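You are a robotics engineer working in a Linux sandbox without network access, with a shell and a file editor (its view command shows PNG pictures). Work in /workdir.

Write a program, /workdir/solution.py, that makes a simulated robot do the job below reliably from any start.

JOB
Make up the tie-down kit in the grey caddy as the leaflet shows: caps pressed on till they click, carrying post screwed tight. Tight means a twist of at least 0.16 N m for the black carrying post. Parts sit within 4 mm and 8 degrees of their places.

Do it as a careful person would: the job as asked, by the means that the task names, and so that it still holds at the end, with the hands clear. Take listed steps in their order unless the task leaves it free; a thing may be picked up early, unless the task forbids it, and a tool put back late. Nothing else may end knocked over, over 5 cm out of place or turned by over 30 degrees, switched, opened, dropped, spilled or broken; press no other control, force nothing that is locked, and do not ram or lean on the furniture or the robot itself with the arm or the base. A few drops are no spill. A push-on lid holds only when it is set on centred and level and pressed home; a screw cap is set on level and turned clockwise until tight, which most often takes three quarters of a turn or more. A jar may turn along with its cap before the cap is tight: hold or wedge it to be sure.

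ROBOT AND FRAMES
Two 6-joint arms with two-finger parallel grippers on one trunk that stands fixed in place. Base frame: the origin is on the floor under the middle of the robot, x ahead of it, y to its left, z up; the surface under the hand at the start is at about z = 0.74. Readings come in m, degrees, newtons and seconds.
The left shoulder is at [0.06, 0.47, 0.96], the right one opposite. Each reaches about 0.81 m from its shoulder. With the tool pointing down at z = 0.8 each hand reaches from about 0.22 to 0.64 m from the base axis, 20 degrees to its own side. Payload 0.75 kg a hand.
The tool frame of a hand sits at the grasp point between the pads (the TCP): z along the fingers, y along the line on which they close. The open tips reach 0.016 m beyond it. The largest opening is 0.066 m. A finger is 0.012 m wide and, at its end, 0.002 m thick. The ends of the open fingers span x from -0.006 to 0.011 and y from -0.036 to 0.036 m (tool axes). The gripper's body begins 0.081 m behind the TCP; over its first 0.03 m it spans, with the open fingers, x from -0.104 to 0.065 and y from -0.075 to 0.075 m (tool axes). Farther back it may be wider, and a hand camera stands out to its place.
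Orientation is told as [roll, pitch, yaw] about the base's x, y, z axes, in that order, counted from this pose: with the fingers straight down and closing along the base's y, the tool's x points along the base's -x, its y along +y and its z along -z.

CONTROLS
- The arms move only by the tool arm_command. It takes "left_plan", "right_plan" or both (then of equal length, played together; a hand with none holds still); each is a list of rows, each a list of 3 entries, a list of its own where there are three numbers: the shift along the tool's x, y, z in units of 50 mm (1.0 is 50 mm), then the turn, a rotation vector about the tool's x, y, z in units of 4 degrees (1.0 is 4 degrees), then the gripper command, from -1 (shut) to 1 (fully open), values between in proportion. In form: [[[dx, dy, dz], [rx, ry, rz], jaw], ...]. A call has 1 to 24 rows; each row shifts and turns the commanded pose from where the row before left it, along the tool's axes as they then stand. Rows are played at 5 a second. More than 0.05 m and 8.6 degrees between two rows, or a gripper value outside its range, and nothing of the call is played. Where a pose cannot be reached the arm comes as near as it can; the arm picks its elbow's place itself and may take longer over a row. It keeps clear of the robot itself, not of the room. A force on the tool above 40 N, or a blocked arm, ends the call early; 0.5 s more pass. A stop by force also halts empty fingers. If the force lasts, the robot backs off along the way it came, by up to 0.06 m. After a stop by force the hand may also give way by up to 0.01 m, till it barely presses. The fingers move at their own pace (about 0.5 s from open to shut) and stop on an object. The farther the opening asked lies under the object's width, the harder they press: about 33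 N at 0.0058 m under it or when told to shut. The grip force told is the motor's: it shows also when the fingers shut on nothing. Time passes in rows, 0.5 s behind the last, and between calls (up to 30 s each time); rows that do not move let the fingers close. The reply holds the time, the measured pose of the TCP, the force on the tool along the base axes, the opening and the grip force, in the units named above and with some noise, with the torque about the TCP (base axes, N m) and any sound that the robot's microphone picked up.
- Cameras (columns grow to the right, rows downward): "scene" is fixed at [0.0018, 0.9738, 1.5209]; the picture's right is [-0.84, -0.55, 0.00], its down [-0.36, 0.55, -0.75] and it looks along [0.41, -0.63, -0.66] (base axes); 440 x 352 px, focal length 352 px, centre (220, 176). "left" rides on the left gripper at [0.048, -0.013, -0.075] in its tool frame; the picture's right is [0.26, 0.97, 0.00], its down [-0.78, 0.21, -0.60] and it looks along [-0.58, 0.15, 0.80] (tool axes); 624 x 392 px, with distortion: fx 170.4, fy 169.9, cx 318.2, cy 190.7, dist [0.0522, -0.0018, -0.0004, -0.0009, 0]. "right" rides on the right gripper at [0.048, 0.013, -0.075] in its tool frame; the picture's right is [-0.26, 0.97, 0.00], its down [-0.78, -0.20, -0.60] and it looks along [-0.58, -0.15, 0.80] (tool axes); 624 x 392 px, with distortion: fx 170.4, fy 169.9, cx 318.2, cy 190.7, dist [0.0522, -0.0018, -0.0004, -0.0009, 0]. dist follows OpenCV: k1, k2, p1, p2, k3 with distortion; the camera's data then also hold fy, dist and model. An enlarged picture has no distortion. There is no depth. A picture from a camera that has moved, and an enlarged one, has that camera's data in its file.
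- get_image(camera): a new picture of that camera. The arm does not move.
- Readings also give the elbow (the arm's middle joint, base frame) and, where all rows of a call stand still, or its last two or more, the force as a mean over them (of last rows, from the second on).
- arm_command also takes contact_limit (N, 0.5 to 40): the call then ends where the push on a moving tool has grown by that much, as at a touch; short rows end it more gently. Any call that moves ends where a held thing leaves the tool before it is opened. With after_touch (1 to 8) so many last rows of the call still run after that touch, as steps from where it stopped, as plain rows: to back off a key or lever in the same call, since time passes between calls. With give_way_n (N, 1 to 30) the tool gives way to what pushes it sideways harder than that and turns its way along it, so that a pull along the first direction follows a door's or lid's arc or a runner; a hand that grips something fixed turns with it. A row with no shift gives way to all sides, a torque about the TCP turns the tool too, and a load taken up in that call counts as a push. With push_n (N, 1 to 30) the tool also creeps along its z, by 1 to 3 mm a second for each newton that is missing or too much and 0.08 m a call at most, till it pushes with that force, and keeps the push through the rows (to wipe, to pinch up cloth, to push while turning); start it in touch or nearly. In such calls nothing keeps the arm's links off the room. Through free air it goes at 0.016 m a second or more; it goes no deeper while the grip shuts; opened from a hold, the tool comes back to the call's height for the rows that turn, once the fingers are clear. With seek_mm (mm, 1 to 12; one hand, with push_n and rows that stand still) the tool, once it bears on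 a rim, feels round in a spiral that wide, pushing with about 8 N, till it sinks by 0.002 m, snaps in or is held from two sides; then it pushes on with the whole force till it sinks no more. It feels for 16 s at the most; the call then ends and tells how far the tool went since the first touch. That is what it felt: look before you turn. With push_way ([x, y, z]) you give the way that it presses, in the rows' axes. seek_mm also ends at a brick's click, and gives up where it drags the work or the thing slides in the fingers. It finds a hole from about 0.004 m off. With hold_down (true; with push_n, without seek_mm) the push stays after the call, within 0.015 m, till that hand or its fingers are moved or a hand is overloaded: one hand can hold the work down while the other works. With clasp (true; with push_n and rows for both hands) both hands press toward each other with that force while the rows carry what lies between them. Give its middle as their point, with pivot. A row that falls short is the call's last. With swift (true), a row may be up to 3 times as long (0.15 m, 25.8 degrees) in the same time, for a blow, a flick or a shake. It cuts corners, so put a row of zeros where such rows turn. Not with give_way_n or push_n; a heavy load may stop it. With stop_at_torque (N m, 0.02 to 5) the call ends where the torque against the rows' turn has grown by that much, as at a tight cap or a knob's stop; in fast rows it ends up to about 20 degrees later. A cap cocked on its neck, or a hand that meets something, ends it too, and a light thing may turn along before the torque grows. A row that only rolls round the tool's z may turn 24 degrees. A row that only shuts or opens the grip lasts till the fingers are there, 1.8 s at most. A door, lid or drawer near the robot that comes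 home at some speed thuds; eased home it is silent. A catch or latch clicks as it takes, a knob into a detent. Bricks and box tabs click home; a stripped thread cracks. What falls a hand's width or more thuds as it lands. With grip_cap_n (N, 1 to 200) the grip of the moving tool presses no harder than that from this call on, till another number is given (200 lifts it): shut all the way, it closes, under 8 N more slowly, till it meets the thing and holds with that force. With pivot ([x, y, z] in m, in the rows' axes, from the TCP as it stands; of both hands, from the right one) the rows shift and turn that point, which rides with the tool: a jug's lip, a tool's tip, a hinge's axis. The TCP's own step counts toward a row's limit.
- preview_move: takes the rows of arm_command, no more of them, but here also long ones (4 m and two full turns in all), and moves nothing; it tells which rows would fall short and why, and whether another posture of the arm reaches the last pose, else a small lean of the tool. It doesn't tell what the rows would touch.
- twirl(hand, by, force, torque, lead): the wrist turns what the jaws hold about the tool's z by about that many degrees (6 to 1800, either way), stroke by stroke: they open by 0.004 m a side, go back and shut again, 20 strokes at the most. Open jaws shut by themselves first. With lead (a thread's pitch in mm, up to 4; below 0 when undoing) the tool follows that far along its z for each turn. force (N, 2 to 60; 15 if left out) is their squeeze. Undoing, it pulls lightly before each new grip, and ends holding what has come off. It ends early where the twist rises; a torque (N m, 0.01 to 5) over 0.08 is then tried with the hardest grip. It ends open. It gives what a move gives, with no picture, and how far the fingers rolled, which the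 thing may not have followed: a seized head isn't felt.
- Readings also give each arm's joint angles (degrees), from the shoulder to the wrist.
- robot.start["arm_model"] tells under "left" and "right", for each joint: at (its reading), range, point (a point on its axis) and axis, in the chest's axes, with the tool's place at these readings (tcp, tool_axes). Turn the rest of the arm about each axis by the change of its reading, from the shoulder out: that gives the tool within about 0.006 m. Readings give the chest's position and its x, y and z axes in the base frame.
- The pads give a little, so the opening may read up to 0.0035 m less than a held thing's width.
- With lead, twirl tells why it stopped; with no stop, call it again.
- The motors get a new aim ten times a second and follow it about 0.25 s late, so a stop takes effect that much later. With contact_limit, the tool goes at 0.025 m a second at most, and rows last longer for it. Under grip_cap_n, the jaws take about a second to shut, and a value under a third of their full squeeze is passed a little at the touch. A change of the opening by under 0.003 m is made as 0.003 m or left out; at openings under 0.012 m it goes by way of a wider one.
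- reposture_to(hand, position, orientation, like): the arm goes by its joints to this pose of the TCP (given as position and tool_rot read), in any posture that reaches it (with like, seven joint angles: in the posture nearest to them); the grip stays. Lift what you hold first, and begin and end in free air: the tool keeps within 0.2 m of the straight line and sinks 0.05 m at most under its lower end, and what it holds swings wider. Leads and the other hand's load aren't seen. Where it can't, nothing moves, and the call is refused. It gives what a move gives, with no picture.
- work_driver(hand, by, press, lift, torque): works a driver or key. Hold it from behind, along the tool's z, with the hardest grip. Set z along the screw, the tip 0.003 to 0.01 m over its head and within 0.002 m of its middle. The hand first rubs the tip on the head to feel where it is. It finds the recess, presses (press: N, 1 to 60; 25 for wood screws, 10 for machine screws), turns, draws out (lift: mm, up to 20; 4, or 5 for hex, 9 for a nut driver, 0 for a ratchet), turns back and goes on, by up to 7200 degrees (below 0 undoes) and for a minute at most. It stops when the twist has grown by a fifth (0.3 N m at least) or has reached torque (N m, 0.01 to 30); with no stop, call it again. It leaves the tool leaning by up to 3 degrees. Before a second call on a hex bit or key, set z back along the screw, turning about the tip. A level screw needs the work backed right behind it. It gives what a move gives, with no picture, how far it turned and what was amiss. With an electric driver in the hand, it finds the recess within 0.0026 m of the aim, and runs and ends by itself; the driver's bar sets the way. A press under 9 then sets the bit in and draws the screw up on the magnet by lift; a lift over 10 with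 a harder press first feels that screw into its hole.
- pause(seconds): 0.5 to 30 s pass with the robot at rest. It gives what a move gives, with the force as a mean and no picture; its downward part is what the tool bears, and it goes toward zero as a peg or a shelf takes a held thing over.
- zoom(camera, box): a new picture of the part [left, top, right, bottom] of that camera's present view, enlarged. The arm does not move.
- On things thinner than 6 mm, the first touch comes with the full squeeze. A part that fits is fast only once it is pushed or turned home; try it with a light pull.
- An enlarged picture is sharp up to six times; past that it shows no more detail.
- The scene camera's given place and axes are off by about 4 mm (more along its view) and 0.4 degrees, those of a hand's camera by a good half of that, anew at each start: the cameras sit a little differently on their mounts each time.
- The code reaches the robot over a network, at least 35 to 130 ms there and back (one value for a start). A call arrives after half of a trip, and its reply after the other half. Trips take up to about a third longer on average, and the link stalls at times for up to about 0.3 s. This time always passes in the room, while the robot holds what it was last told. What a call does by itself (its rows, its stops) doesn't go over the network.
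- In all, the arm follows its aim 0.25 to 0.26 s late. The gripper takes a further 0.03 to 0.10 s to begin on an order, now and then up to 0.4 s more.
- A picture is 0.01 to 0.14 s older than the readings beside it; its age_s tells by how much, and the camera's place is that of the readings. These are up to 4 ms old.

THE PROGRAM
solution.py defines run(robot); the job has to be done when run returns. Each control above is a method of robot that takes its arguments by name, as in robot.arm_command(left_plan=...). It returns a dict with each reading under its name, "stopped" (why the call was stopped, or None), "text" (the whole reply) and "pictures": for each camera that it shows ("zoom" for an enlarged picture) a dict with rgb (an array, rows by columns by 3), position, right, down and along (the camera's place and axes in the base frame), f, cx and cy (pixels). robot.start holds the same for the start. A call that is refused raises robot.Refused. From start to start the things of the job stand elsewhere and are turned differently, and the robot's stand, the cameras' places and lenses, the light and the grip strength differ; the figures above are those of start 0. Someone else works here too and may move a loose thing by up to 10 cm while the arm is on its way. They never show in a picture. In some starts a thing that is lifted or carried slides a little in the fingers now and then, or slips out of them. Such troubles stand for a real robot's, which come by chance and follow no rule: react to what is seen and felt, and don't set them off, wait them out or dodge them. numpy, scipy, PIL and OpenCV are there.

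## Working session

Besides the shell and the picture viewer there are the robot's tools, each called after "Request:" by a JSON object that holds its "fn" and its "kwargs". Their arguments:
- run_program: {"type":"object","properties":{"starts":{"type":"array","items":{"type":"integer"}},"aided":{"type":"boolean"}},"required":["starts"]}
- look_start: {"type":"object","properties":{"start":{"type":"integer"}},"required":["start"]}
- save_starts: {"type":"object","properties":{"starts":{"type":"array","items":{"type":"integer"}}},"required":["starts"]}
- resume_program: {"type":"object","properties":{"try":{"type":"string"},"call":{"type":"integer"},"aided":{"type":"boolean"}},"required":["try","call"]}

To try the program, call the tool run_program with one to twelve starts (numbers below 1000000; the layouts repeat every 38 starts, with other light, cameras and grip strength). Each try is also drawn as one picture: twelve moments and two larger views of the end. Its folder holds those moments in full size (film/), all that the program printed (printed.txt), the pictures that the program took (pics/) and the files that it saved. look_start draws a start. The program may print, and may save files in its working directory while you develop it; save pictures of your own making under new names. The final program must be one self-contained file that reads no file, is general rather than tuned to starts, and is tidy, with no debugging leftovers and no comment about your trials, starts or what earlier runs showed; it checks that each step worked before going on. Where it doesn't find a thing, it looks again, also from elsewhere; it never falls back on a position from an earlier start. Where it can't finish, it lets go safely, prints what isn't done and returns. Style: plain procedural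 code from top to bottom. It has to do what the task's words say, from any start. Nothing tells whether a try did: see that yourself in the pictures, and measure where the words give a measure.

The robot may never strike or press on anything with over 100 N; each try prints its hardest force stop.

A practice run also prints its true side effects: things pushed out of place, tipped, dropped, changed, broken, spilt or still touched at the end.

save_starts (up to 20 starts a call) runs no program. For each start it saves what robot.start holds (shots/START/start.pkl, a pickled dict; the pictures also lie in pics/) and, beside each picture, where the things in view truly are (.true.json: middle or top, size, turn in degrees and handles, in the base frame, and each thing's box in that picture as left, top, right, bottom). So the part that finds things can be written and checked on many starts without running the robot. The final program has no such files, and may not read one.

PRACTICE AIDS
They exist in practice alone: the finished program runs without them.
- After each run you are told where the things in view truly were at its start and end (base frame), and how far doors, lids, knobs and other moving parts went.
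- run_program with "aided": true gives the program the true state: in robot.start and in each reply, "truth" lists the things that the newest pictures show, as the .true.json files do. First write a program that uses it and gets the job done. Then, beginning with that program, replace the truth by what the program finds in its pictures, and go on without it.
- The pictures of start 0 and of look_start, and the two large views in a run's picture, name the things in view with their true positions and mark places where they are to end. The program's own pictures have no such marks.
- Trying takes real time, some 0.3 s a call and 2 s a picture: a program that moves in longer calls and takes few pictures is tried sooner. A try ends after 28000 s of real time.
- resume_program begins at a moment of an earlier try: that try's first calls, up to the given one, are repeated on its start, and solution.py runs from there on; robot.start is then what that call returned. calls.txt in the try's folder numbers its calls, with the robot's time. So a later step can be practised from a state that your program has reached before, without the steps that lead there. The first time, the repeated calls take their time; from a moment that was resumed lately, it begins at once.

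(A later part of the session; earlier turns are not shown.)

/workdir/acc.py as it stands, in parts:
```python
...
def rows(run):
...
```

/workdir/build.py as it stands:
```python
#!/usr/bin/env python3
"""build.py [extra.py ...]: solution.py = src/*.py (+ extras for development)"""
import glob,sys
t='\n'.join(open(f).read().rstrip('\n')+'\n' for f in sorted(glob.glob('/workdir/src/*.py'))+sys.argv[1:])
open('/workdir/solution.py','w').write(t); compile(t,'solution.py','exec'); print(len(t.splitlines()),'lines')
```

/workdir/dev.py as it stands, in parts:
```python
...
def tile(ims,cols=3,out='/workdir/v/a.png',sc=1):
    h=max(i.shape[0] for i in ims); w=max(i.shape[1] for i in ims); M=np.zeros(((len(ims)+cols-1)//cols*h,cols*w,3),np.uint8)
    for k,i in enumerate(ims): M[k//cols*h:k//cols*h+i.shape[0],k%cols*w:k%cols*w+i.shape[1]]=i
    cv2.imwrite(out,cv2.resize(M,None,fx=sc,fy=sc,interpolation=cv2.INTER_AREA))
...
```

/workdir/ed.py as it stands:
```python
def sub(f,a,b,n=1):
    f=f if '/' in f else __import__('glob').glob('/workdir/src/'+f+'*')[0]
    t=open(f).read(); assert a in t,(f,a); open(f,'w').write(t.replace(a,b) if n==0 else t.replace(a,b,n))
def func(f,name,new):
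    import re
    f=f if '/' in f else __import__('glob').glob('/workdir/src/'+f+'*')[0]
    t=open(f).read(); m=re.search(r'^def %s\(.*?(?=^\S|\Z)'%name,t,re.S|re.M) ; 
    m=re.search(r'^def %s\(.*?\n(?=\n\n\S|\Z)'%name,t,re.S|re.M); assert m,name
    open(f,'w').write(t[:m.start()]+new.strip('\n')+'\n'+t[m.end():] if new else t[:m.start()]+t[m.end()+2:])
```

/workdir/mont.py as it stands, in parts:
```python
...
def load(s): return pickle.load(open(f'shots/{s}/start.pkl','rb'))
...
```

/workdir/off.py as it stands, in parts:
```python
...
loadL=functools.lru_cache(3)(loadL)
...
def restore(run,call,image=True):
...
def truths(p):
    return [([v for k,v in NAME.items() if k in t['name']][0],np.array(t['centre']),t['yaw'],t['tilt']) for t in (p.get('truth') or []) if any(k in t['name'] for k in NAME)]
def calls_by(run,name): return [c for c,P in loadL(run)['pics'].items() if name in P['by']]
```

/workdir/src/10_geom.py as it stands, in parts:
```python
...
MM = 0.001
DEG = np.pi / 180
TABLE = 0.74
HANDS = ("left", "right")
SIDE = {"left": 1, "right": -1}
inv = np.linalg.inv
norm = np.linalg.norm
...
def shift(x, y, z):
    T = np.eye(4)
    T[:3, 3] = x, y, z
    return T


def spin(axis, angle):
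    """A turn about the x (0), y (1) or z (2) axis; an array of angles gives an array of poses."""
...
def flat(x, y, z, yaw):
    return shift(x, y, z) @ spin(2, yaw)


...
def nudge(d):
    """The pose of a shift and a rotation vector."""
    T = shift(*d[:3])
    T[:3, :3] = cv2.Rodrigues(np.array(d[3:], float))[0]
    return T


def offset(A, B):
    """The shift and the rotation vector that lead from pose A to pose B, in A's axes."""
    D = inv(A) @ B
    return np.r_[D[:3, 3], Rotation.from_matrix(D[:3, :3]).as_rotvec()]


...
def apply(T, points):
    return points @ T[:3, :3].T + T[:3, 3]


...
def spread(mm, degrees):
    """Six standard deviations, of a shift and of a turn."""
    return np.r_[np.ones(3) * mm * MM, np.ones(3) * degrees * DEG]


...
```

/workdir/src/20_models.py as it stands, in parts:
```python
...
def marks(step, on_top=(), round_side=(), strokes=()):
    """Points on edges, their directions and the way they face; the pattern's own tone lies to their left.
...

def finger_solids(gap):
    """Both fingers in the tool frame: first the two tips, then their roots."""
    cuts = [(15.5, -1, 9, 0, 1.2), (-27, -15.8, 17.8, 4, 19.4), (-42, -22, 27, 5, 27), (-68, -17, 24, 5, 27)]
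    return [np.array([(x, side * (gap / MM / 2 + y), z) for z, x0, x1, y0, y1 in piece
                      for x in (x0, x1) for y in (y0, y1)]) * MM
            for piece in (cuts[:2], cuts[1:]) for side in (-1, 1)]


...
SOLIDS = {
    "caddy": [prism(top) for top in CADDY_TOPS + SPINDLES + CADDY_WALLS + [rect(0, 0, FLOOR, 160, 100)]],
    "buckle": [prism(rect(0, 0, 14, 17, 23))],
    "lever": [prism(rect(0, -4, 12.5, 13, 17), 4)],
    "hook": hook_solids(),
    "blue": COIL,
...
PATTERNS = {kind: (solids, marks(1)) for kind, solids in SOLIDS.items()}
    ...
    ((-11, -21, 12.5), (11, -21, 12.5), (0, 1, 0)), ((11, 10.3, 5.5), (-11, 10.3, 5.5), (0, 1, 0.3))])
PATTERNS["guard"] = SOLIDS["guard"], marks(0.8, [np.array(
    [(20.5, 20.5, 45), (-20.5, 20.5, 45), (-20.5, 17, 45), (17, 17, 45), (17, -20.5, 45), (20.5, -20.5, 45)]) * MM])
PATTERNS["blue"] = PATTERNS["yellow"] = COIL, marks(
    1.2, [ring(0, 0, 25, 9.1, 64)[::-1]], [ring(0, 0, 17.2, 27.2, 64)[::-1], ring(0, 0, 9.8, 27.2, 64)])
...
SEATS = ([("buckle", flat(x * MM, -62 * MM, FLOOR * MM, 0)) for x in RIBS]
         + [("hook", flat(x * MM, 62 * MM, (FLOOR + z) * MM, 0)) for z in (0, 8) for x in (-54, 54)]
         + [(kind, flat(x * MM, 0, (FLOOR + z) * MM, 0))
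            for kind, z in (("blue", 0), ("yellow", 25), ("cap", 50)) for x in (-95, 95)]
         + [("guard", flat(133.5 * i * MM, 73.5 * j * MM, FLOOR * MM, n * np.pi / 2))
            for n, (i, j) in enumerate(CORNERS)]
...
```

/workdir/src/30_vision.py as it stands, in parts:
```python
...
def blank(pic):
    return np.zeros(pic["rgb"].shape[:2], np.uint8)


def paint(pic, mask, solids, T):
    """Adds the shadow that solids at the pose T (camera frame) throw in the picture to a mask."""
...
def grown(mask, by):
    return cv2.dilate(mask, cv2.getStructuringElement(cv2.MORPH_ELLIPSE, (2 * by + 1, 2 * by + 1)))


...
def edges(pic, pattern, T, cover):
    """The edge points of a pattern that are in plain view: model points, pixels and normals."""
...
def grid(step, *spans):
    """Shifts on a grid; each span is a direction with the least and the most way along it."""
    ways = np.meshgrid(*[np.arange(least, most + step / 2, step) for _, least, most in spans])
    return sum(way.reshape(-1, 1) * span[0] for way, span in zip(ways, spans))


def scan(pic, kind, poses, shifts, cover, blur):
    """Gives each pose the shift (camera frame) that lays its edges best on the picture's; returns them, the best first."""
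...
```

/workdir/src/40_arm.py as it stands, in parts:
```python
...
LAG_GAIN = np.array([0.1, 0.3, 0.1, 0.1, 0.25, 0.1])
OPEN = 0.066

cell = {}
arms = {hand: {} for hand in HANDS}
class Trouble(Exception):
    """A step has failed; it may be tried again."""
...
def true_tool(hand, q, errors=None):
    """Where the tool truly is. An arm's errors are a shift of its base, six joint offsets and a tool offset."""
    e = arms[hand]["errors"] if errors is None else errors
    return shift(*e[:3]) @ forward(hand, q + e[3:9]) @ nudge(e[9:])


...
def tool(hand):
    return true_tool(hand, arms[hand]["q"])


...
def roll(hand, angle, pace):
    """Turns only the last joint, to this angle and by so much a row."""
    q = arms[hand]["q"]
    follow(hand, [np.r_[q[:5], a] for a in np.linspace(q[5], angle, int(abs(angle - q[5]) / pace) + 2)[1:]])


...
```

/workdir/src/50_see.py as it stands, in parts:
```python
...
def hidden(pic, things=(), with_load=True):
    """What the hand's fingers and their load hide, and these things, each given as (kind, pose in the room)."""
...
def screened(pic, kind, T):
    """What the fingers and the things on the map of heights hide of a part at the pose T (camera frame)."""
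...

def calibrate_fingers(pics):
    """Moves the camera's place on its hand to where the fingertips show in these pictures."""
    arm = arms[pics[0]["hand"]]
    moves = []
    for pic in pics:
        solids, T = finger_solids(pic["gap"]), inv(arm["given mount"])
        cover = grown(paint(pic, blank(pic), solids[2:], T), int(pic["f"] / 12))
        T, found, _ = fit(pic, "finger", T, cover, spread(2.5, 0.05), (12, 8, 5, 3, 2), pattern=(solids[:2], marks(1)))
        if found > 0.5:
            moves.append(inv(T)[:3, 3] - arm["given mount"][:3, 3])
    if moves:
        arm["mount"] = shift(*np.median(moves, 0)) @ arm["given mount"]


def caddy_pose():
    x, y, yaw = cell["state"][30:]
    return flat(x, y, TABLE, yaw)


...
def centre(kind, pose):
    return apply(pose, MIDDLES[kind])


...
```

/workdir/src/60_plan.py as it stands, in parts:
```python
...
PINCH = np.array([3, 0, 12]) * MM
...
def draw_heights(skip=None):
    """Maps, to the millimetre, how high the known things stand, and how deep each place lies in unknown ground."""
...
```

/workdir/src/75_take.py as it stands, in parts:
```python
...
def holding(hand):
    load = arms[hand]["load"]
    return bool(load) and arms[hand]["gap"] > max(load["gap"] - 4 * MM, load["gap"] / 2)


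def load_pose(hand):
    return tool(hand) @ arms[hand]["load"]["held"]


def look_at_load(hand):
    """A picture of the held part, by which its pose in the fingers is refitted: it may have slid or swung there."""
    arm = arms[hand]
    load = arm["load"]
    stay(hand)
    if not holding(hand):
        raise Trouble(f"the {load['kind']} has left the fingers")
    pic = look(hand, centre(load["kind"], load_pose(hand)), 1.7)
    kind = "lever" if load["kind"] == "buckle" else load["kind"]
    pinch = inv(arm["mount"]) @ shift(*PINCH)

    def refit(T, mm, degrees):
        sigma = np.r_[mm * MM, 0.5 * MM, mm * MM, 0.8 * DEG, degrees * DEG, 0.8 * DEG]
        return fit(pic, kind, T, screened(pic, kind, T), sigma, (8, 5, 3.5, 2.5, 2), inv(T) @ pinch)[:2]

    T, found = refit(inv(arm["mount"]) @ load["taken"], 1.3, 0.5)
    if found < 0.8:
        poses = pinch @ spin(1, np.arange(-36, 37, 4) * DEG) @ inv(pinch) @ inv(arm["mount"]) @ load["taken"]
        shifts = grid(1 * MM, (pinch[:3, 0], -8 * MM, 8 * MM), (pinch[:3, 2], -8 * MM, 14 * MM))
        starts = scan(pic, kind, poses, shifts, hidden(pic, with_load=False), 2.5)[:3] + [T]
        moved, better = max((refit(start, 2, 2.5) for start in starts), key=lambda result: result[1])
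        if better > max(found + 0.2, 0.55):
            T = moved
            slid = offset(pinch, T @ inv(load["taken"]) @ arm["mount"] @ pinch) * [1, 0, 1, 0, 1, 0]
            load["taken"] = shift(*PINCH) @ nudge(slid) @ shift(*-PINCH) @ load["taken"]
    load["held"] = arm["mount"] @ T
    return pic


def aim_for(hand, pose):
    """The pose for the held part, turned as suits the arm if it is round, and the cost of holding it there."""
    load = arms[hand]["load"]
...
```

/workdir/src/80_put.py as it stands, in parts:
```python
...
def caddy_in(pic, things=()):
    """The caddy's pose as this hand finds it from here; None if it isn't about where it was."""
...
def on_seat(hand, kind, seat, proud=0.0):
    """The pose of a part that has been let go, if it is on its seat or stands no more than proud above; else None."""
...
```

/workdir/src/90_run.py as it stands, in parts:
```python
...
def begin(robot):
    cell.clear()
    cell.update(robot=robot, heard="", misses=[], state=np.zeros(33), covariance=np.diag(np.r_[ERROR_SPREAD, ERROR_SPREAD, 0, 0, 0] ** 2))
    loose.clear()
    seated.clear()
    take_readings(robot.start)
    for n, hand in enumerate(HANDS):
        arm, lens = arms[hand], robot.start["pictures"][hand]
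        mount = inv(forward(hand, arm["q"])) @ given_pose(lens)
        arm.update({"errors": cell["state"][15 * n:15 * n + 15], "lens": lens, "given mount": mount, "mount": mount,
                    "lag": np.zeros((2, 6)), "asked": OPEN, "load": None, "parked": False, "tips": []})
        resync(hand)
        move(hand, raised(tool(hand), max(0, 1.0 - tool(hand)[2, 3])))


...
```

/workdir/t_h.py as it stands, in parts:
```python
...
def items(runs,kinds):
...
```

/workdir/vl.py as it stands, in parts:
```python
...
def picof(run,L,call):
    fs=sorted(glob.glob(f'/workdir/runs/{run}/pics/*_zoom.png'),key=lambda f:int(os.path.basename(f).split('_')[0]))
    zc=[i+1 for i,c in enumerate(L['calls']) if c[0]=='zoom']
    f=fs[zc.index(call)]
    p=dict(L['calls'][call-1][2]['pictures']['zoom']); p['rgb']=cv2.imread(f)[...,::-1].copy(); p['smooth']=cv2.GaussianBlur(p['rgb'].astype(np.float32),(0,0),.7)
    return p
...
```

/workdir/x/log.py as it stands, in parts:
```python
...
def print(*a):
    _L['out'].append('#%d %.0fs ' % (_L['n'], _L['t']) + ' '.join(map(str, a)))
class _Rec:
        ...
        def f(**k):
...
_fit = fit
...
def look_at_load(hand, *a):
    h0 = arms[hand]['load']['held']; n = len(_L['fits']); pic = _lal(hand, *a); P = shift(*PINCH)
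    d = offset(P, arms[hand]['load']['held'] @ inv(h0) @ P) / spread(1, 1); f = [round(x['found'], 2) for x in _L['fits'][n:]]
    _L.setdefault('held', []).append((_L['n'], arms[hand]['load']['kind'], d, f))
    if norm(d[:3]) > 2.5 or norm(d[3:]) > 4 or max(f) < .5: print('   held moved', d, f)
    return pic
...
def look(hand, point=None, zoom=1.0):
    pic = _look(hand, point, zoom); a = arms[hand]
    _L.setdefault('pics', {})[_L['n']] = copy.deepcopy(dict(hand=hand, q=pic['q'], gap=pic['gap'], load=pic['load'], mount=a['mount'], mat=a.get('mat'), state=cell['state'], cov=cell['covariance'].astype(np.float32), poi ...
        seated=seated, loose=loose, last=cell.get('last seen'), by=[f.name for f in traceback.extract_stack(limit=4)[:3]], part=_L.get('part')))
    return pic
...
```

View /workdir/v/a.png

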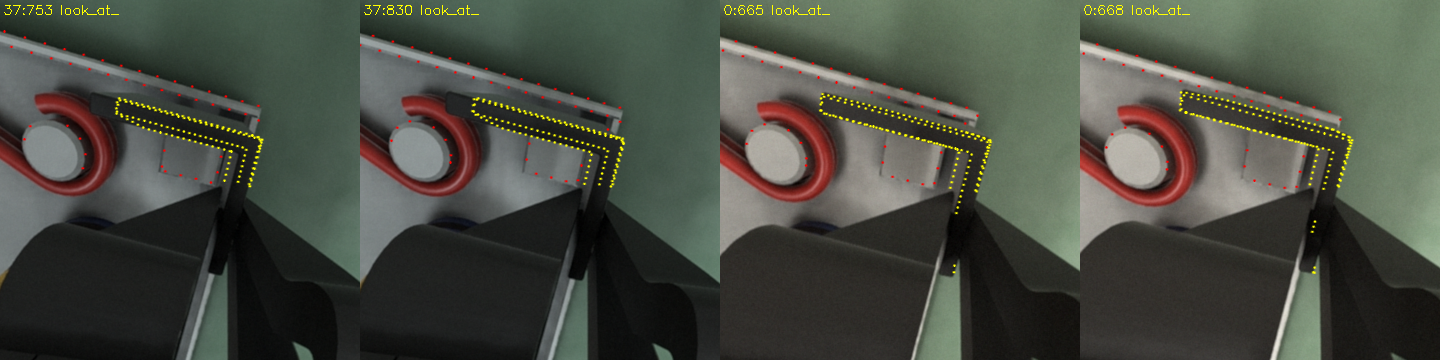

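```bash
cd /workdir; cat > acc2.py <<'E'
# acc2.py PREFIX: first attempts of every insertion
exec(open('acc.py').read().split("if __name__")[0])
import glob,collections
np.set_printoptions(precision=1,suppress=True)
S=collections.defaultdict(list)
for run in sorted(os.path.basename(p) for p in glob.glob('runs/'+sys.argv[1]+'*')):
    L=loadL(run); R=rows(run); lows=[l for l in L['lag'] if l['by']=='lower' and l['load']]; als=[l for l in L['lag'] if l['by']=='align' and l['load']]
    takes=calls_by(run,'inspect'); seen=set()
    for a,b in zip(R,R[1:]):
        lw=[l for l in lows if a[0]<l['call']<b[0]]; al=[l for l in als if a[0]<l['call']<b[0]]
        if not lw or not al or b[0]-a[0]>16: continue
        t=max(c for c in takes if c<a[0])
        if t in seen: continue
        seen.add(t); P=restore(run,a[0],False); h=P['hand']; Cw=caddy_pose()
        G=true_tool(h,al[0]['goal']); B=np.stack([np.cross(G[:3,1],[0,0,1]),G[:3,1]])
        e1=B@(true_tool(h,al[-1]['q'])-G)[:3,3]/MM; e2=B@(true_tool(h,lw[0]['q'])-G)[:3,3]/MM
        ok=b[3][2]<(8.5 if a[1]=='post' else 7 if a[1]=='cap' else 5.5)
        pe=None if a[5] is None else B[:,:2]@Cw[:2,:2]@(a[5][:2]-a[3][:2])
        S[a[1]].append((ok,e1,e2,pe,a[6],run[9:],a[0],a[8],b[3][2],None if a[5] is None else a[5][2]-a[3][2],len(al)))
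for k,v in S.items():
    pe=np.array([x[3] for x in v if x[3] is not None]); 
    print(k,'ok %d/%d'%(sum(x[0] for x in v),len(v)),'align sd',np.std([x[1] for x in v],0),'after lower',np.mean([x[2] for x in v],0),np.std([x[2] for x in v],0),'true-est',pe.mean(0) if len(pe) else '',pe.std(0) if len(pe) else '','dz',np.round(np.mean([x[9] for x in v if x[9] is not None] or [0]),1),'found %.2f'%np.median([x[4] for x in v]))
    if '-v' in sys.argv:
        for x in v:
            if not x[0]: print('    %s:%d'%x[5:7],'align',x[1],x[10],'contact',x[2],'true-est',x[3],'f%.2f tilt%.0f z%.0f'%(x[4],x[7],x[8]))
E
python3 acc2.py 021 -v; python3 acc2.py 018
```

```text
buckle ok 30/36 align sd [4.  3.3] after lower [-0.5  0.2] [4.2 4.4] true-est [0.9 6.6] [ 1.8 17.2] dz -4.5 found 0.84
    0:280 align [ 0.8 -0.2] 1 contact [ 3.3 -1.2] true-est [0.6 0.3] f0.86 tilt10 z14
    1:410 align [0.2 0.1] 1 contact [ 1.8 -3.1] true-est [ 0.2 52.5] f0.90 tilt17 z12
    25:156 align [0.1 0. ] 1 contact [ 2. -1.] true-est None f0.84 tilt10 z13
    29:123 align [-0.8 -0.4] 3 contact [-0.8 -0.2] true-est [1.2 0.6] f0.67 tilt1 z6
    37:122 align [0.4 0.4] 1 contact [2.8 0.2] true-est None f0.63 tilt12 z15
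    37:317 align [-24.3  19.8] 3 contact [-24.3  25.6] true-est [ 8.8 -0.5] f1.00 tilt44 z77
hook ok 30/36 align sd [0.7 0.8] after lower [ 0.3 -0.1] [1.  0.8] true-est [-0.2 -0.1] [0.7 0.7] dz -1.0 found 0.92
    17:342 align [-0.8  0.2] 2 contact [-0.2  0.2] true-est [-0.8 -0.8] f0.94 tilt9 z10
    17:444 align [-0.2 -0.5] 2 contact [1.8 0.7] true-est [ 0.2 -0.7] f0.93 tilt9 z13
    21:415 align [0.1 0.6] 3 contact [-0.2  1.1] true-est [-0.3 -0.2] f0.92 tilt20 z16
    21:453 align [-1.  -0.9] 3 contact [-0.3 -0.3] true-est [-0.1 -0.2] f0.95 tilt20 z7
    21:554 align [ 0.4 -0. ] 2 contact [-0.2  0.7] true-est [ 0.9 -0.4] f0.86 tilt1 z6
    25:374 align [ 2.8 -1.6] 3 contact [ 4.2 -0.4] true-est [1.  0.3] f0.82 tilt21 z13
blue ok 16/16 align sd [1.4 0.6] after lower [-0.1 -0.1] [0.9 0.4] true-est [ 0.1 -0.1] [0.6 0.6] dz -0.8 found 0.74
yellow ok 16/16 align sd [0.9 0.6] after lower [-0.6 -0.2] [0.7 0.5] true-est [0. 0.] [0.6 0.4] dz -0.9 found 0.76
cap ok 16/18 align sd [0.5 0.4] after lower [0.5 0.1] [0.7 0.4] true-est   dz 0.0 found 0.79
    0:565 align [-1.1 -0.3] 3 contact [-0.5 -0.2] true-est None f0.88 tilt10 z11
    1:836 align [-0.5  0.1] 3 contact [0.8 0.4] true-est None f0.79 tilt10 z11
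guard ok 28/50 align sd [0.9 0.8] after lower [-0.1  0.1] [1.6 1.4] true-est [-1.3 -0.6] [2.2 1.4] dz -0.2 found 0.57
    0:668 align [-0.3 -0.8] 1 contact [-2.2  0.1] true-est [-3.3 -1.1] f0.61 tilt12 z19
    0:732 align [ 0.1 -0.7] 1 contact [-1.8 -0.1] true-est [-3.1 -1.1] f0.58 tilt10 z19
    0:826 align [-0.4 -0.9] 3 contact [-0.4  2. ] true-est [0.9 0.1] f0.62 tilt1 z16
    1:955 align [3.2 3.1] 3 contact [2.5 3.9] true-est [-3.1  1.8] f0.66 tilt1 z32
    1:1087 align [ 0.3 -0.2] 2 contact [-0.2 -1.4] true-est [-0.7  0.7] f0.70 tilt1 z10
    1:1200 align [-1.9 -0.5] 3 contact [-2.7 -0.6] true-est [1.4 2.7] f0.66 tilt10 z13
    1:1280 align [0.5 2.7] 3 contact [0.1 0.6] true-est [-0.5 -0.5] f0.57 tilt1 z9
    12:633 align [0.3 0.2] 1 contact [ 0.8 -1.3] true-est [ 0.3 -0.8] f0.59 tilt1 z14
    12:669 align [-0.7  0.3] 1 contact [-1.  -1.6] true-est [0.6 0.2] f0.76 tilt20 z7
    25:779 align [-1.2 -0.1] 3 contact [-2.  -2.2] true-est [-1.6  1. ] f0.47 tilt10 z17
    37:753 align [-0.9  0.5] 3 contact [-2.7  0.5] true-est [-1.3 -0.7] f0.40 tilt10 z14
    37:830 align [-0.3  0.6] 1 contact [0.4 2.2] true-est [-5.7 -2.5] f0.59 tilt10 z7
    37:901 align [0.1 0.4] 1 contact [0.6 2.3] true-est [-5.3 -2.6] f0.60 tilt10 z8
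    37:974 align [-0.7  0.2] 1 contact [-1.8  1.9] true-est [-4.3 -1.9] f0.57 tilt10 z9
    37:1042 align [0.  1.3] 3 contact [2. 2.] true-est [-6.1 -1.9] f0.58 tilt11 z8
    37:1121 align [0.7 0.3] 3 contact [-1.5  0.5] true-est [-6.1 -2.3] f0.58 tilt10 z9
    37:1195 align [-0.9 -0.1] 1 contact [-1.8  0.7] true-est [-5.5 -2.5] f0.58 tilt11 z8
    37:1267 align [0.7 0.4] 1 contact [-4.3  2.6] true-est [-2.8 -0.4] f0.38 tilt10 z20
    37:1394 align [-0.6  0.3] 1 contact [3.7 1.6] true-est [-0.7 -2.9] f0.42 tilt1 z7
    37:1458 align [ 0.9 -0.6] 3 contact [4.6 0.6] true-est [ 5.4 -3.1] f0.56 tilt20 z8
    37:1604 align [-0.8  0.4] 2 contact [0.7 1.3] true-est [-0.7 -3.5] f0.59 tilt9 z8
    37:1676 align [-0.3 -0.3] 3 contact [ 1.8 -1.9] true-est [-0.8 -3.2] f0.57 tilt10 z11
post ok 6/6 align sd [0.6 0.5] after lower [ 0.1 -0.1] [1.  0.6] true-est   dz 0.0 found 0.85
buckle ok 7/22 align sd [0.6 0.5] after lower [ 1.5 -1. ] [1.8 1.3] true-est [0.2 8.2] [ 1.3 25.4] dz -10.3 found 0.57
hook ok 4/4 align sd [0.3 0.4] after lower [ 0.1 -0.5] [0.6 0.9] true-est [-0.5  0.4] [0.7 0.2] dz -0.5 found 0.92
blue ok 2/3 align sd [0.3 0.1] after lower [-0.1  0.2] [0.6 0.5] true-est [ 2.1 -0.6] [1.8 0.4] dz -0.9 found 0.74
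yellow ok 2/2 align sd [0.1 0. ] after lower [-0.1  0.5] [0.6 0.1] true-est [0.2 0.4] [0.3 0.6] dz -0.5 found 0.63
cap ok 2/2 align sd [0.7 0. ] after lower [0.6 0.2] [0.1 0. ] true-est   dz 0.0 found 0.88
guard ok 2/3 align sd [0.2 0.3] after lower [0.5 0.2] [0.3 0.7] true-est [-1.2  0.6] [0.5 0.4] dz 0.4 found 0.76
```

```bash
cd /workdir; cat > pr.py <<'E'
# pr.py run:call ... : prior (red) and first fit (yellow) of the held part, brightened
exec(open('off.py').read())
ims=[]; R=int(os.environ.get('R',130))
for a in sys.argv[1:]:
    run,c=a.split(':'); p=restore(run,int(c)); P=p['P']; F=[f for f in loadL(run)['fits'] if f['call']==p['call'] and f['kind']!='caddy']; k=F[0]['kind']
    u0=edges(p,PATTERNS[k],F[0]['T0'],blank(p))[1]; u=np.clip(u0.mean(0).astype(int),[R,R],[624-R,388-R])
    im=(255*(p['rgb']/255.)**float(os.environ.get('G',.55))).astype(np.uint8)[u[1]-R:u[1]+R,u[0]-R:u[0]+R]; im=cv2.resize(im,None,fx=2,fy=2,interpolation=cv2.INTER_CUBIC)
    for uu,col in ((u0[::3],(255,0,0)),(F[0]['u'][::3],(255,255,0))):
        for x in (uu-u+R)*2+.5: cv2.circle(im,tuple(np.round(x).astype(int)),1,col,-1)
    cv2.putText(im,f"{run[9:]}:{p['call']} {F[0]['found']:.2f}",(3,14),0,.45,(0,255,255),1); ims.append(im)
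tile(ims,1600//(4*R))
E
python3 pr.py 021_start37:753 021_start37:830 021_start0:665; python3 - <<'E'
exec(open('/workdir/off.py').read())
for r in (0,1,12,17,21,25,29,37):
    L=loadL('021_start%d'%r); print(r,[l.split('] ')[-1] for l in L['out'][:12] if re.search(r'(left|right) \[',l)][:2] if (re:=__import__('re')) else '')
E
```

```text
0 ['[0.4 1.5 1.1]', '[-2.  -1.5  1.8]']
1 ['[-2.  -3.   3.9]', '[ 4.3  0.4 -5.9]']
12 ['[-0.3 -0.6 -3.5]', '[-2.2  1.9 -0. ]']
17 ['[ 0.6 -1.2 -3.8]', '[ 0.9 -1.3 -2.4]']
21 ['[-2.1  1.8  6. ]', '[ 0.3  1.3 -0.4]']
25 ['[1.  0.1 1.4]', '[-0.7  2.   5.3]']
29 ['[ 0.2  0.5 -0.3]', '[-0.1  1.2 -2. ]']
37 ['[ 0.7 -1.1  5.4]', '[-1.3  0.4  5.7]']
```

View /workdir/v/a.png

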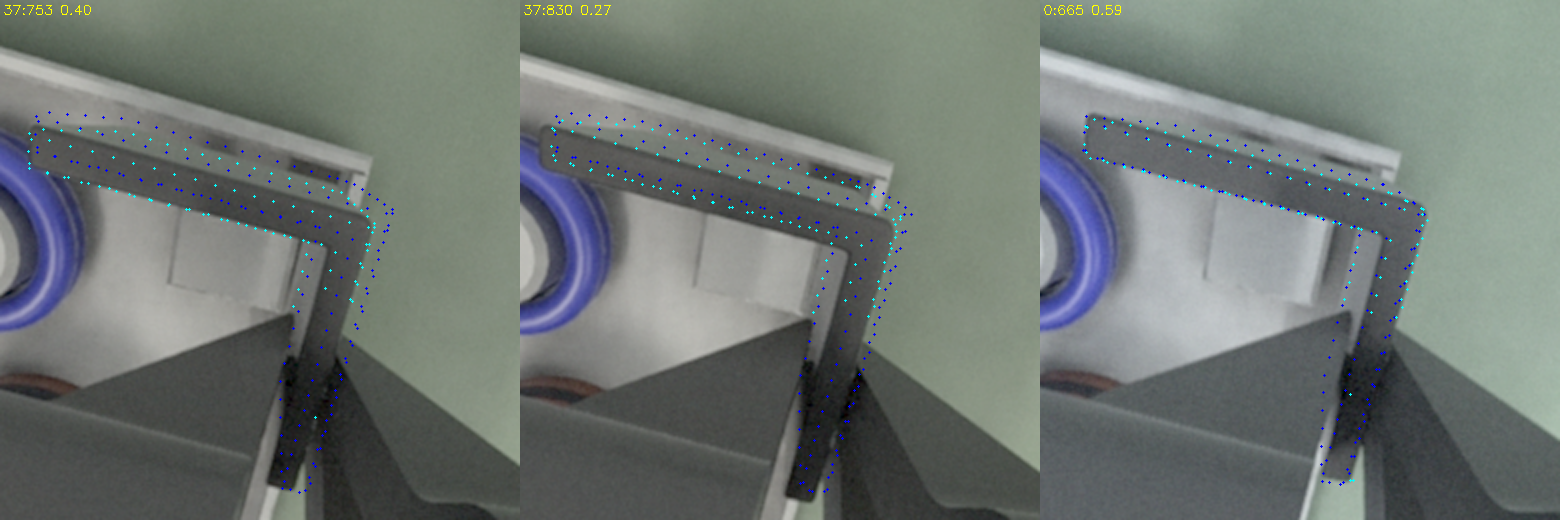

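```bash
cd /workdir; cat > t12.py <<'E'
# t12.py PREFIX KIND: replays look_at_load and on_seat offline
exec(open('off.py').read())
import glob
np.set_printoptions(precision=1,suppress=True)
K=sys.argv[2]; res=[]; ons=[]
stay=lambda *a,**k:None
_print=print; _fit=fit; FF=[]
def fit(*a,**k):
    r=_fit(*a,**k); FF.append((a[1],r[1])); return r
for run in sorted(os.path.basename(p) for p in glob.glob('runs/'+sys.argv[1]+'*')):
    L=loadL(run); takes=calls_by(run,'inspect'); last=None
    for c in calls_by(run,'caddy_below'):
        if L['pics'][c]['load']['kind']!=K: continue
        p=restore(run,c); h=p['hand']; t=max(x for x in takes if x<c); first=t!=last
        if first: load=p['load']; last=t
        arms[h]['load']=p['load']=load; look=lambda *a:p; draw_heights(); FF.clear(); t0=load['taken']
        look_at_load(h); f=FF[0][1]; moved=t0 is not load['taken']; fb=max(x[1] for x in FF); cad=caddy_in(p); tr=truths(p); tc=[t for t in tr if t[0]=='caddy']
        if cad is None or not tc: continue
        E=inv(cad)@load_pose(h); C=flat(*tc[0][1][:2],TABLE,tc[0][2]*DEG); cand=[(norm(apply(inv(C),x[1])-centre(K,E)),x) for x in tr if x[0]==K]
        if not cand or min(x[0] for x in cand)>.03: continue
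        x=min(cand,key=lambda x:x[0])[1]; G=tool(h); B=np.stack([np.cross(G[:3,1],[0,0,1]),G[:3,1],[0,0,1]])
        e=B@cad[:3,:3]@(apply(inv(C),x[1])-centre(K,E))/MM
        res.append((first,*e,f,moved,x[3]-np.arccos(E[2,2]*.99999)/DEG))
        if '-v' in sys.argv and (norm(e[:2])>3 or abs(res[-1][-1])>4): print(run[9:],c,'first'*first,e,'f%.2f %.2f'%(f,fb),'moved'*moved,'tilt',x[3],round(np.arccos(E[2,2]*.99999)/DEG))
    for c in calls_by(run,'on_seat'):
        P=L['pics'][c]; kind,seat=SEATS[len(P['seated'])]
        if kind!=K: continue
        p=restore(run,c); look=lambda *a:p; draw_heights(); tr=truths(p); tc=[t for t in tr if t[0]=='caddy']; arms[p['hand']]['asked']=.05
        if not tc: continue
        C=flat(*tc[0][1][:2],TABLE,tc[0][2]*DEG); d=min([norm(apply(inv(C),x[1])-centre(K,seat)) for x in tr if x[0]==K]+[1]); FF.clear(); print=lambda *a:None
        try: ok=on_seat(p['hand'],kind,seat) is not None
        except Trouble: ok=False
        print=_print; ons.append((d<.0045,ok,FF[-1][1]))
        if ok!=(d<.0045): print('on_seat wrong',run[9:],c,ok,'%.1f mm'%(d/MM),'%.2f'%FF[-1][1])
R=np.array(res,float)
for name,m in (('first',R[:,0]==1),('later',R[:,0]==0)):
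    print(name,m.sum(),'mean',R[m,1:4].mean(0),'sd',R[m,1:4].std(0),'found',np.percentile(R[m,4],[5,25,50]).round(2).tolist(),'moved',R[m,5].sum(),'tilt err rms %.1f'%np.sqrt((R[m,6]**2).mean()))
O=np.array(ons,float); print('on_seat found, seated:',np.percentile(O[O[:,0]==1,2],[0,10,50]).round(2).tolist(),'not:',O[O[:,0]==0,2].round(2).tolist())
E
python3 t12.py 021 guard | tail -3
python3 - <<'E'
from ed import *
sub('20','''PATTERNS["guard"] = SOLIDS["guard"], marks(0.8, [np.array(
    [(20.5, 20.5, 45), (-20.5, 20.5, 45), (-20.5, 17, 45), (17, 17, 45), (17, -20.5, 45), (20.5, -20.5, 45)]) * MM])
''','''GUARD_EDGE = np.array([(21, 21, 44.6), (-21, 21, 44.6), (-21, 17, 44.6), (17, 17, 44.6), (17, -21, 44.6), (21, -21, 44.6)])
PATTERNS["guard"] = [], marks(0.6, strokes=[(a, b, np.cross([0, 0, 1], b - a) / norm(b - a) + [0, 0, 0.45])
                                            for a, b in zip(GUARD_EDGE, np.roll(GUARD_EDGE, -1, 0))])
''')
E
python3 build.py x/log.py; python3 t12.py 021 guard -v | tail -40
```

```text
first 50 mean [-1.2 -0.7 -0.2] sd [2.2 1.3 4.1] found [0.3, 0.41, 0.52] moved 9.0 tilt err rms 3.9
later 200 mean [-1.7 -1.   1. ] sd [2.7 1.9 6. ] found [0.28, 0.44, 0.55] moved 18.0 tilt err rms 5.5
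on_seat found, seated: [0.41, 0.43, 0.6] not: [0.33, 0.17]
1956 lines
37 1309  [ 6.1 -2.8 10.1] f0.58 0.58  tilt 14 33
37 1349  [-3.  -0.8  0.3] f0.67 0.71  tilt 2 2
37 1367 first [ 3.8 -2.6 11.4] f0.38 0.81 moved tilt 0 14
37 1376  [11.4 -1.9 11.1] f0.09 0.84 moved tilt 12 42
37 1394 first [-1.2 -2.9  2.1] f0.74 0.80  tilt 1 1
37 1401  [-1.4 -3.2  3.8] f0.00 0.48  tilt 19 1
37 1441  [-2.6 -2.   1.4] f0.71 0.81  tilt 1 1
37 1458 first [ 1.5 -3.6 -6. ] f0.62 0.62  tilt 0 0
37 1465  [  0.2  -4.6 -13.6] f0.36 0.62 moved tilt 5 41
37 1468  [ -0.4  -4.8 -14.1] f0.57 0.62  tilt 6 42
37 1471  [-4.3 -4.4 -0.1] f0.00 0.66 moved tilt 4 55
37 1478  [-0.3 -5.6  1.5] f0.58 0.58  tilt 4 54
37 1528 first [-0.2 -3.4 -0.7] f0.71 0.71  tilt 0 1
37 1536  [12.3 -3.7  9.5] f0.14 0.85 moved tilt 3 36
37 1539  [11.9 -3.6 10.1] f0.77 0.77  tilt 3 36
37 1548  [19.3 -3.7 10.8] f0.65 0.99 moved tilt 29 80
37 1551  [18.4 -4.8 10.6] f0.73 0.78  tilt 29 79
37 1554  [11.  -4.  18.8] f1.00 1.00  tilt 1 50
37 1562  [ 9.4 -4.7 17.5] f1.00 1.00  tilt 0 48
37 1565  [ 8.6 -4.9 18. ] f0.63 0.63  tilt 1 49
37 1568  [ 8.8 -4.7 17.9] f1.00 1.00  tilt 0 48
37 1573  [ 9.5 -4.3 18.5] f1.00 1.00  tilt 1 49
37 1604 first [-1.6 -3.9  1.1] f1.00 1.00  tilt 0 0
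37 1610  [ 9.  -4.2 11.1] f0.11 0.79 moved tilt 2 35
37 1613  [10.2 -4.7 10.1] f0.89 0.89  tilt 2 35
37 1616  [ 8.3 -4.9 11.9] f0.89 0.89  tilt 6 28
37 1624  [ 8.1 -5.9 10.3] f0.87 0.87  tilt 1 32
37 1627  [ 8.2 -5.5 10.8] f0.90 0.90  tilt 1 32
37 1630  [ 8.6 -4.6 10.5] f0.89 0.89  tilt 1 32
37 1636  [ 9.1 -5.5 10.6] f0.87 0.87  tilt 0 32
37 1639  [ 8.5 -4.5 10.7] f0.90 0.90  tilt 0 32
37 1644  [ 8.3 -6.  10.6] f0.89 0.89  tilt 0 31
37 1676 first [-1.5 -3.4  0.2] f0.88 0.88  tilt 0 0
37 1683  [-8.4 -3.5 10.1] f0.14 0.82 moved tilt 0 2
37 1686  [-9.6 -4.3 10.9] f0.87 0.87  tilt 1 2
37 1689  [-10.2  -4.1   9.4] f0.87 0.87  tilt 6 7
37 1694  [-10.6  -4.6   9.8] f0.84 0.84  tilt 6 8
first 50 mean [-0.7 -0.5 -1.1] sd [1.6 1.3 3. ] found [0.14, 0.68, 0.81] moved 5.0 tilt err rms 2.9
later 200 mean [-0.4 -1.2  2.5] sd [6.  2.1 6.3] found [0.18, 0.61, 0.73] moved 26.0 tilt err rms 15.9
on_seat found, seated: [0.23, 0.51, 0.79] not: [0.22, 0.07]
```

```bash
cd /workdir; python3 - <<'E'
from ed import *
sub('20','''GUARD_EDGE = np.array([(21, 21, 44.6), (-21, 21, 44.6), (-21, 17, 44.6), (17, 17, 44.6), (17, -21, 44.6), (21, -21, 44.6)])
PATTERNS["guard"] = [], marks(0.6, strokes=[(a, b, np.cross([0, 0, 1], b - a) / norm(b - a) + [0, 0, 0.45])
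                                            for a, b in zip(GUARD_EDGE, np.roll(GUARD_EDGE, -1, 0))])
''','''PATTERNS["guard"] = [], marks(0.6, strokes=guard_strokes())
''')
sub('20','''def finger_solids''','''def guard_strokes():
    """A guard's side looks dark only from well in front. Then its foot is the outline, else its top."""
    foot = np.array([(21, 21, 0), (-21, 21, 0), (-21, 17, 0), (17, 17, 0), (17, -21, 0), (21, -21, 0)])
    strokes = []
    for a, b in zip(foot, np.roll(foot, -1, 0)):
        outward = np.cross(b - a, [0, 0, 1]) / norm(b - a)
        strokes += [(a + [0, 0, 44.6], b + [0, 0, 44.6], [0, 0, 0.45] - outward), (a, b, outward - [0, 0, 0.06])]
    return strokes


def finger_solids''')
func('75','look_at_load','''
def look_at_load(hand):
    """A picture of the held part, by which its pose in the fingers is refitted: it may have slid or swung there."""
    arm = arms[hand]
    load = arm["load"]
    stay(hand)
    if not holding(hand):
        raise Trouble(f"the {load['kind']} has left the fingers")
    pic = look(hand, centre(load["kind"], load_pose(hand)), 1.7)
    kind = "lever" if load["kind"] == "buckle" else load["kind"]
    pinch, usual = inv(arm["mount"]) @ shift(*PINCH), inv(arm["mount"]) @ load["taken"]
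    cover = hidden(pic, with_load=False)

    def refit(start, mm, degrees):
        sigma = np.r_[mm * MM, 0.7 * MM, mm * MM, 0.8 * DEG, degrees * DEG, 0.8 * DEG]
        T, found, _ = fit(pic, kind, start, screened(pic, kind, start), sigma, (8, 5, 3.5, 2.5, 2), inv(start) @ pinch)
        shown, due = (len(edges(pic, PATTERNS[kind], pose, cover)[0]) + 1 for pose in (T, usual))
        slid = offset(pinch, T @ inv(usual) @ pinch) * [1, 0, 1, 0, 1, 0]
        return found * min(1, 1.2 * shown / due) - norm(slid / spread(100, 200)), T, slid

    found, T, _ = refit(usual, 1.5, 0.5)
    if found < 0.75:
        poses = pinch @ spin(1, np.arange(-36, 37, 4) * DEG) @ inv(pinch) @ usual
        shifts = grid(1 * MM, (pinch[:3, 0], -8 * MM, 8 * MM), (pinch[:3, 2], -8 * MM, 14 * MM))
        starts = scan(pic, kind, poses, shifts, cover, 2.5)[:4] + [T]
        better, moved, slid = max((refit(start, 2, 2.5) for start in starts), key=lambda result: result[0])
        if better > max(found + 0.15, 0.45):
            T, load["taken"] = moved, shift(*PINCH) @ nudge(slid) @ shift(*-PINCH) @ load["taken"]
    load["held"] = arm["mount"] @ T
    return pic
''')
E
python3 build.py x/log.py; python3 t12.py 021 guard -v > /tmp/g.txt; grep -c . /tmp/g.txt; grep "first\|later\|on_seat" /tmp/g.txt; python3 pr.py 021_start37:1676 021_start37:1367 021_start1:955
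```

```text
1966 lines
99
0 944 first [-3.9 -0.1  1.6] f0.54 0.80 moved tilt 0 20
on_seat wrong 0 846 False 1.0 mm 0.23
1 1200 first [ 2.7  2.1 -9.7] f0.20 0.80 moved tilt 1 7
37 1367 first [ 3.1 -1.4  1. ] f0.37 0.81  tilt 0 1
37 1458 first [ 1.4 -3.6 -6.6] f0.62 0.74  tilt 0 0
37 1528 first [-0.2 -3.1 -0.8] f0.71 0.77  tilt 0 1
37 1604 first [ 2.3 -4.4  5. ] f0.74 1.00 moved tilt 0 11
37 1676 first [ 1.9 -3.7  3.4] f0.67 1.00 moved tilt 0 9
first 50 mean [-0.7 -0.4 -1.3] sd [1.4 1.3 2.8] found [0.28, 0.7, 0.81] moved 7.0 tilt err rms 3.7
later 201 mean [-0.8 -0.8 -0.7] sd [2.3 2.  4.6] found [0.19, 0.54, 0.71] moved 21.0 tilt err rms 4.0
on_seat found, seated: [0.23, 0.54, 0.79] not: [0.22, 0.07]
```

View /workdir/v/a.png

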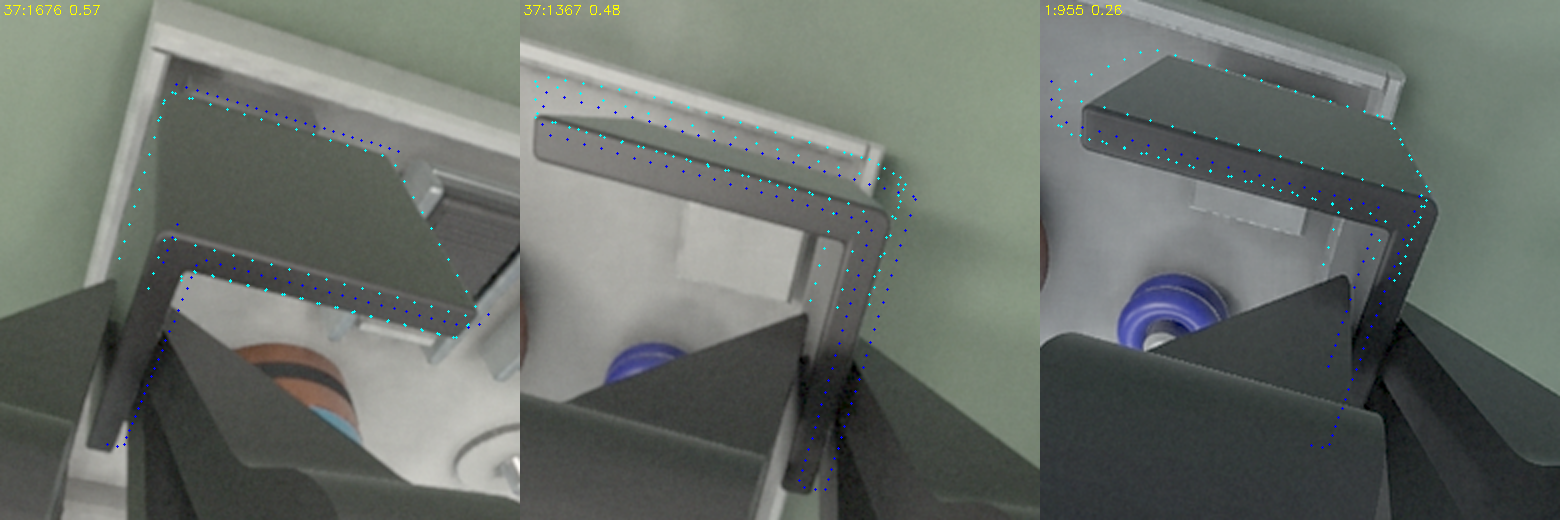

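```bash
cd /workdir; cat > t13.py <<'E'
exec(open('off.py').read())
np.set_printoptions(precision=1,suppress=True)
ims=[]
for r in (1,37,21,0):
    run='021_start%d'%r; L=loadL(run)
    for h in HANDS:
        F=[f for f in L['fits'] if f['kind']=='finger' and f['hand']==h]
        D=np.array([(inv(f['T'])[:3,3]-inv(f['T0'])[:3,3])/MM for f in F]); print(r,h,np.median(D,0),D.std(0),np.round([f['found'] for f in F],1))
        if (r,h) in ((1,'left'),(1,'right'),(37,'left')):
            f=F[2]; p=picof(run,L,f['call']); im=(255*(p['rgb']/255.)**.55).astype(np.uint8)
            for x in f['u'][::2]: cv2.circle(im,tuple(np.round(x).astype(int)),1,(255,255,0),-1)
            ims.append(im[60:330])
tile(ims,2)
E
python3 t13.py; python3 -c "
import json;print(json.load(open('/workdir/start0/pics/000_left.json')))" | cut -c1-600
```

```text
1 left [-2.  -3.   3.9] [1.  1.3 2.1] [1.  0.6 0.6 0.7 0.6 0.7 0.7 0.9 0.5]
1 right [ 4.3  0.4 -5.9] [0.  0.  0.1] [1.  0.8 0.8 1.  1.  1.  0.9]
37 left [ 0.5 -1.1  5. ] [1.7 0.7 4.2] [1.  0.5 0.3 0.3 0.6 0.4 0.4 0.5 0.5]
37 right [-1.3  0.4  5.7] [0.2 0.  1.5] [0.7 0.4 0.7 0.7 0.6 0.7 0.6]
21 left [-2.1  1.8  6. ] [0.  0.  0.1] [1.  1.  0.9 0.9 1.  1.  0.9 1.  1. ]
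21 right [ 0.3  1.3 -0.4] [0. 0. 0.] [1.  0.7 1.  1.  0.9 1.  0.9]
0 left [0.4 1.5 1.1] [0.  0.  0.1] [1.  0.9 1.  1.  0.9 0.9 1.  1.  0.9]
0 right [-2.  -1.5  1.8] [0.  0.  0.1] [1.  0.8 1.  1.  1.  0.9 0.9]
{'position': [0.2137, 0.1138, 1.1628], 'right': [-0.2543, 0.9671, 0.009], 'down': [0.7789, 0.1993, 0.5946], 'along': [0.5732, 0.1582, -0.804], 'f': 170.4, 'cx': 318.2, 'cy': 190.7, 'fy': 169.9, 'dist': [0.0522, -0.0018, -0.0004, -0.0009, 0], 'model': 'radial', 'age_s': 0.047}
```

View /workdir/v/a.png

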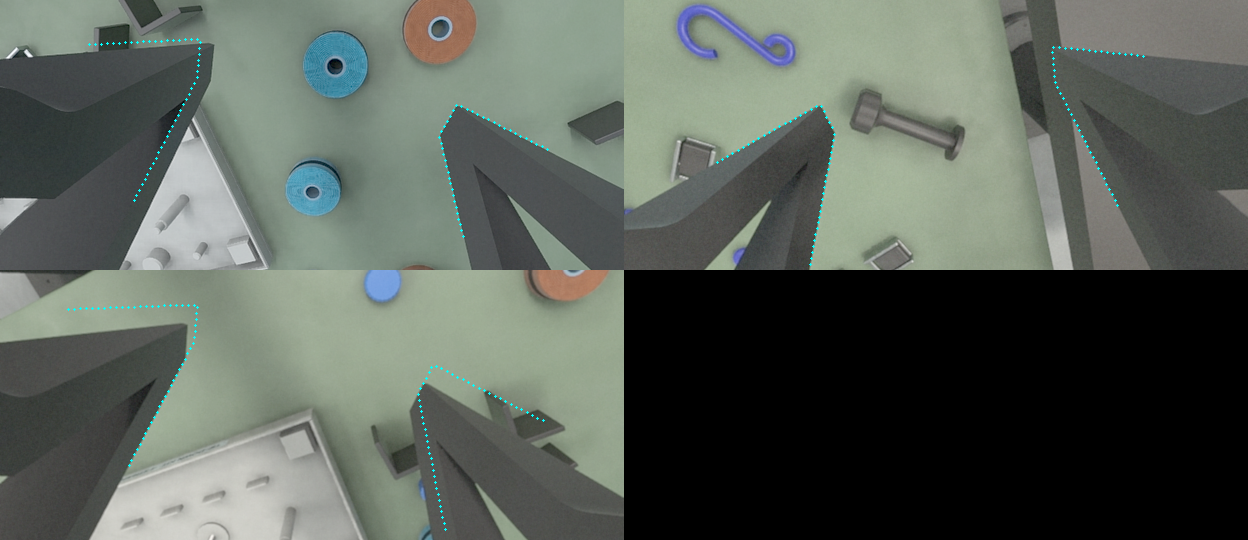

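```bash
cd /workdir; python3 - <<'E'
from ed import *
func('50','calibrate_fingers','''
def calibrate_fingers(pics):
    """Moves the camera's place on its hand to where the open fingertips show in these pictures."""
    arm = arms[pics[0]["hand"]]
    given, fits = inv(arm["given mount"]), []
    shifts = grid(1.2 * MM, *[(np.eye(3)[axis], -mm * MM, mm * MM) for axis, mm in enumerate((8, 8, 16))])
    for pic in pics:
        T = scan(pic, "finger", [given], shifts, blank(pic), 3.0)[0]
        cover = grown(paint(pic, blank(pic), finger_solids(OPEN)[2:], T), int(pic["f"] / 12))
        fits.append(fit(pic, "finger", T, cover, spread(4, 0.05), (12, 8, 5, 3, 2)))
    best = max(found for _, found, _ in fits)
    arm["mount"][:3, 3] = np.median([inv(T)[:3, 3] for T, found, _ in fits if found >= 0.85 * best], 0)
''')
sub('20','''PATTERNS["blue"] =''','''PATTERNS["finger"] = finger_solids(OPEN)[:2], marks(1)
PATTERNS["blue"] =''')
sub('40','OPEN = 0.066\n','')
sub('10','TABLE = 0.74\n','TABLE = 0.74\nOPEN = 0.066\n')
sub('90','"mount": mount,','"mount": mount.copy(),')
E
python3 build.py x/log.py; cat > t13.py <<'E'
exec(open('off.py').read())
import glob
np.set_printoptions(precision=1,suppress=True)
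_fit=fit; FF=[]
def fit(*a,**k):
    r=_fit(*a,**k); FF.append(r); return r
for run in sorted(os.path.basename(p) for p in glob.glob('runs/02[01]*')+glob.glob('runs/019*')):
    L=loadL(run); print(run,end=' ')
    for h in HANDS:
        F=[f for f in L['fits'] if f['kind']=='finger' and f['hand']==h]; pics=[restore(run,f['call']) for f in F]
        old=arms[h]['mount'][:3,3].copy(); g=inv(F[0]['T0']); arms[h].update({'given mount':g,'mount':g.copy()}); FF.clear()
        calibrate_fingers(pics); D=np.array([inv(r[0])[:3,3] for r in FF])
        print((arms[h]['mount']-g)[:3,3]/MM,'change %.1f'%(norm(arms[h]['mount'][:3,3]-old)/MM),'sd %.1f'%(norm(D.std(0))/MM),'%.2f'%np.median([r[1] for r in FF]),end=' | ')
    print()
E
python3 t13.py
```

```text
1966 lines
019_start14 [-2.3  2.3 -2.1] change 0.1 sd 0.0 0.98 | [0.9 0.1 0.4] change 0.0 sd 0.0 0.98 | 
019_start15 [ 2.1 -0.4 -2.1] change 0.0 sd 0.1 0.97 | [ 0.  -0.2 -0.6] change 0.0 sd 0.0 0.98 | 
019_start3 [ 2.7 -1.8 -1.9] change 0.0 sd 0.1 0.95 | [ 0.2 -1.2 -1.6] change 0.0 sd 0.1 0.98 | 
019_start7 [2.6 1.3 0.1] change 0.2 sd 0.0 0.97 | [-3.3 -1.2 -0. ] change 0.3 sd 1.4 0.97 | 
020_start14 [-2.3  2.3 -2.1] change 0.1 sd 0.1 0.97 | [0.9 0.1 0.4] change 0.0 sd 0.0 0.99 | 
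020_start3 [ 2.7 -1.8 -1.9] change 0.0 sd 0.1 0.95 | [ 0.2 -1.1 -1.6] change 0.0 sd 0.1 0.98 | 
021_start0 [0.4 1.6 1.1] change 0.0 sd 0.1 0.95 | [-2.  -1.6  1.8] change 0.0 sd 0.1 0.96 | 
021_start1 [ 0.1 -5.5 -0.6] change 5.6 sd 0.0 0.99 | [ 4.3  0.4 -6.1] change 0.2 sd 0.1 0.96 | 
021_start12 [-0.3 -0.6 -3.6] change 0.1 sd 0.0 0.96 | [-2.3  1.8 -0. ] change 0.1 sd 1.0 0.96 | 
021_start17 [ 0.7 -1.2 -3.9] change 0.2 sd 0.1 0.93 | [ 0.9 -1.3 -2.5] change 0.2 sd 3.0 0.98 | 
021_start21 [-2.1  1.8  5.9] change 0.1 sd 0.1 0.96 | [ 0.4  1.3 -0.6] change 0.2 sd 0.0 0.96 | 
021_start25 [1.  0.1 1.5] change 0.1 sd 0.0 0.96 | [-0.7  1.9  5.5] change 0.2 sd 0.1 0.93 | 
021_start29 [ 0.2  0.5 -0.3] change 0.0 sd 0.0 0.93 | [-0.1  1.2 -2. ] change 0.0 sd 0.1 0.99 | 
021_start37 [ 5.6  1.  -3.2] change 10.0 sd 0.0 0.96 | [1.  3.1 0.8] change 6.0 sd 8.8 0.94 | 
```

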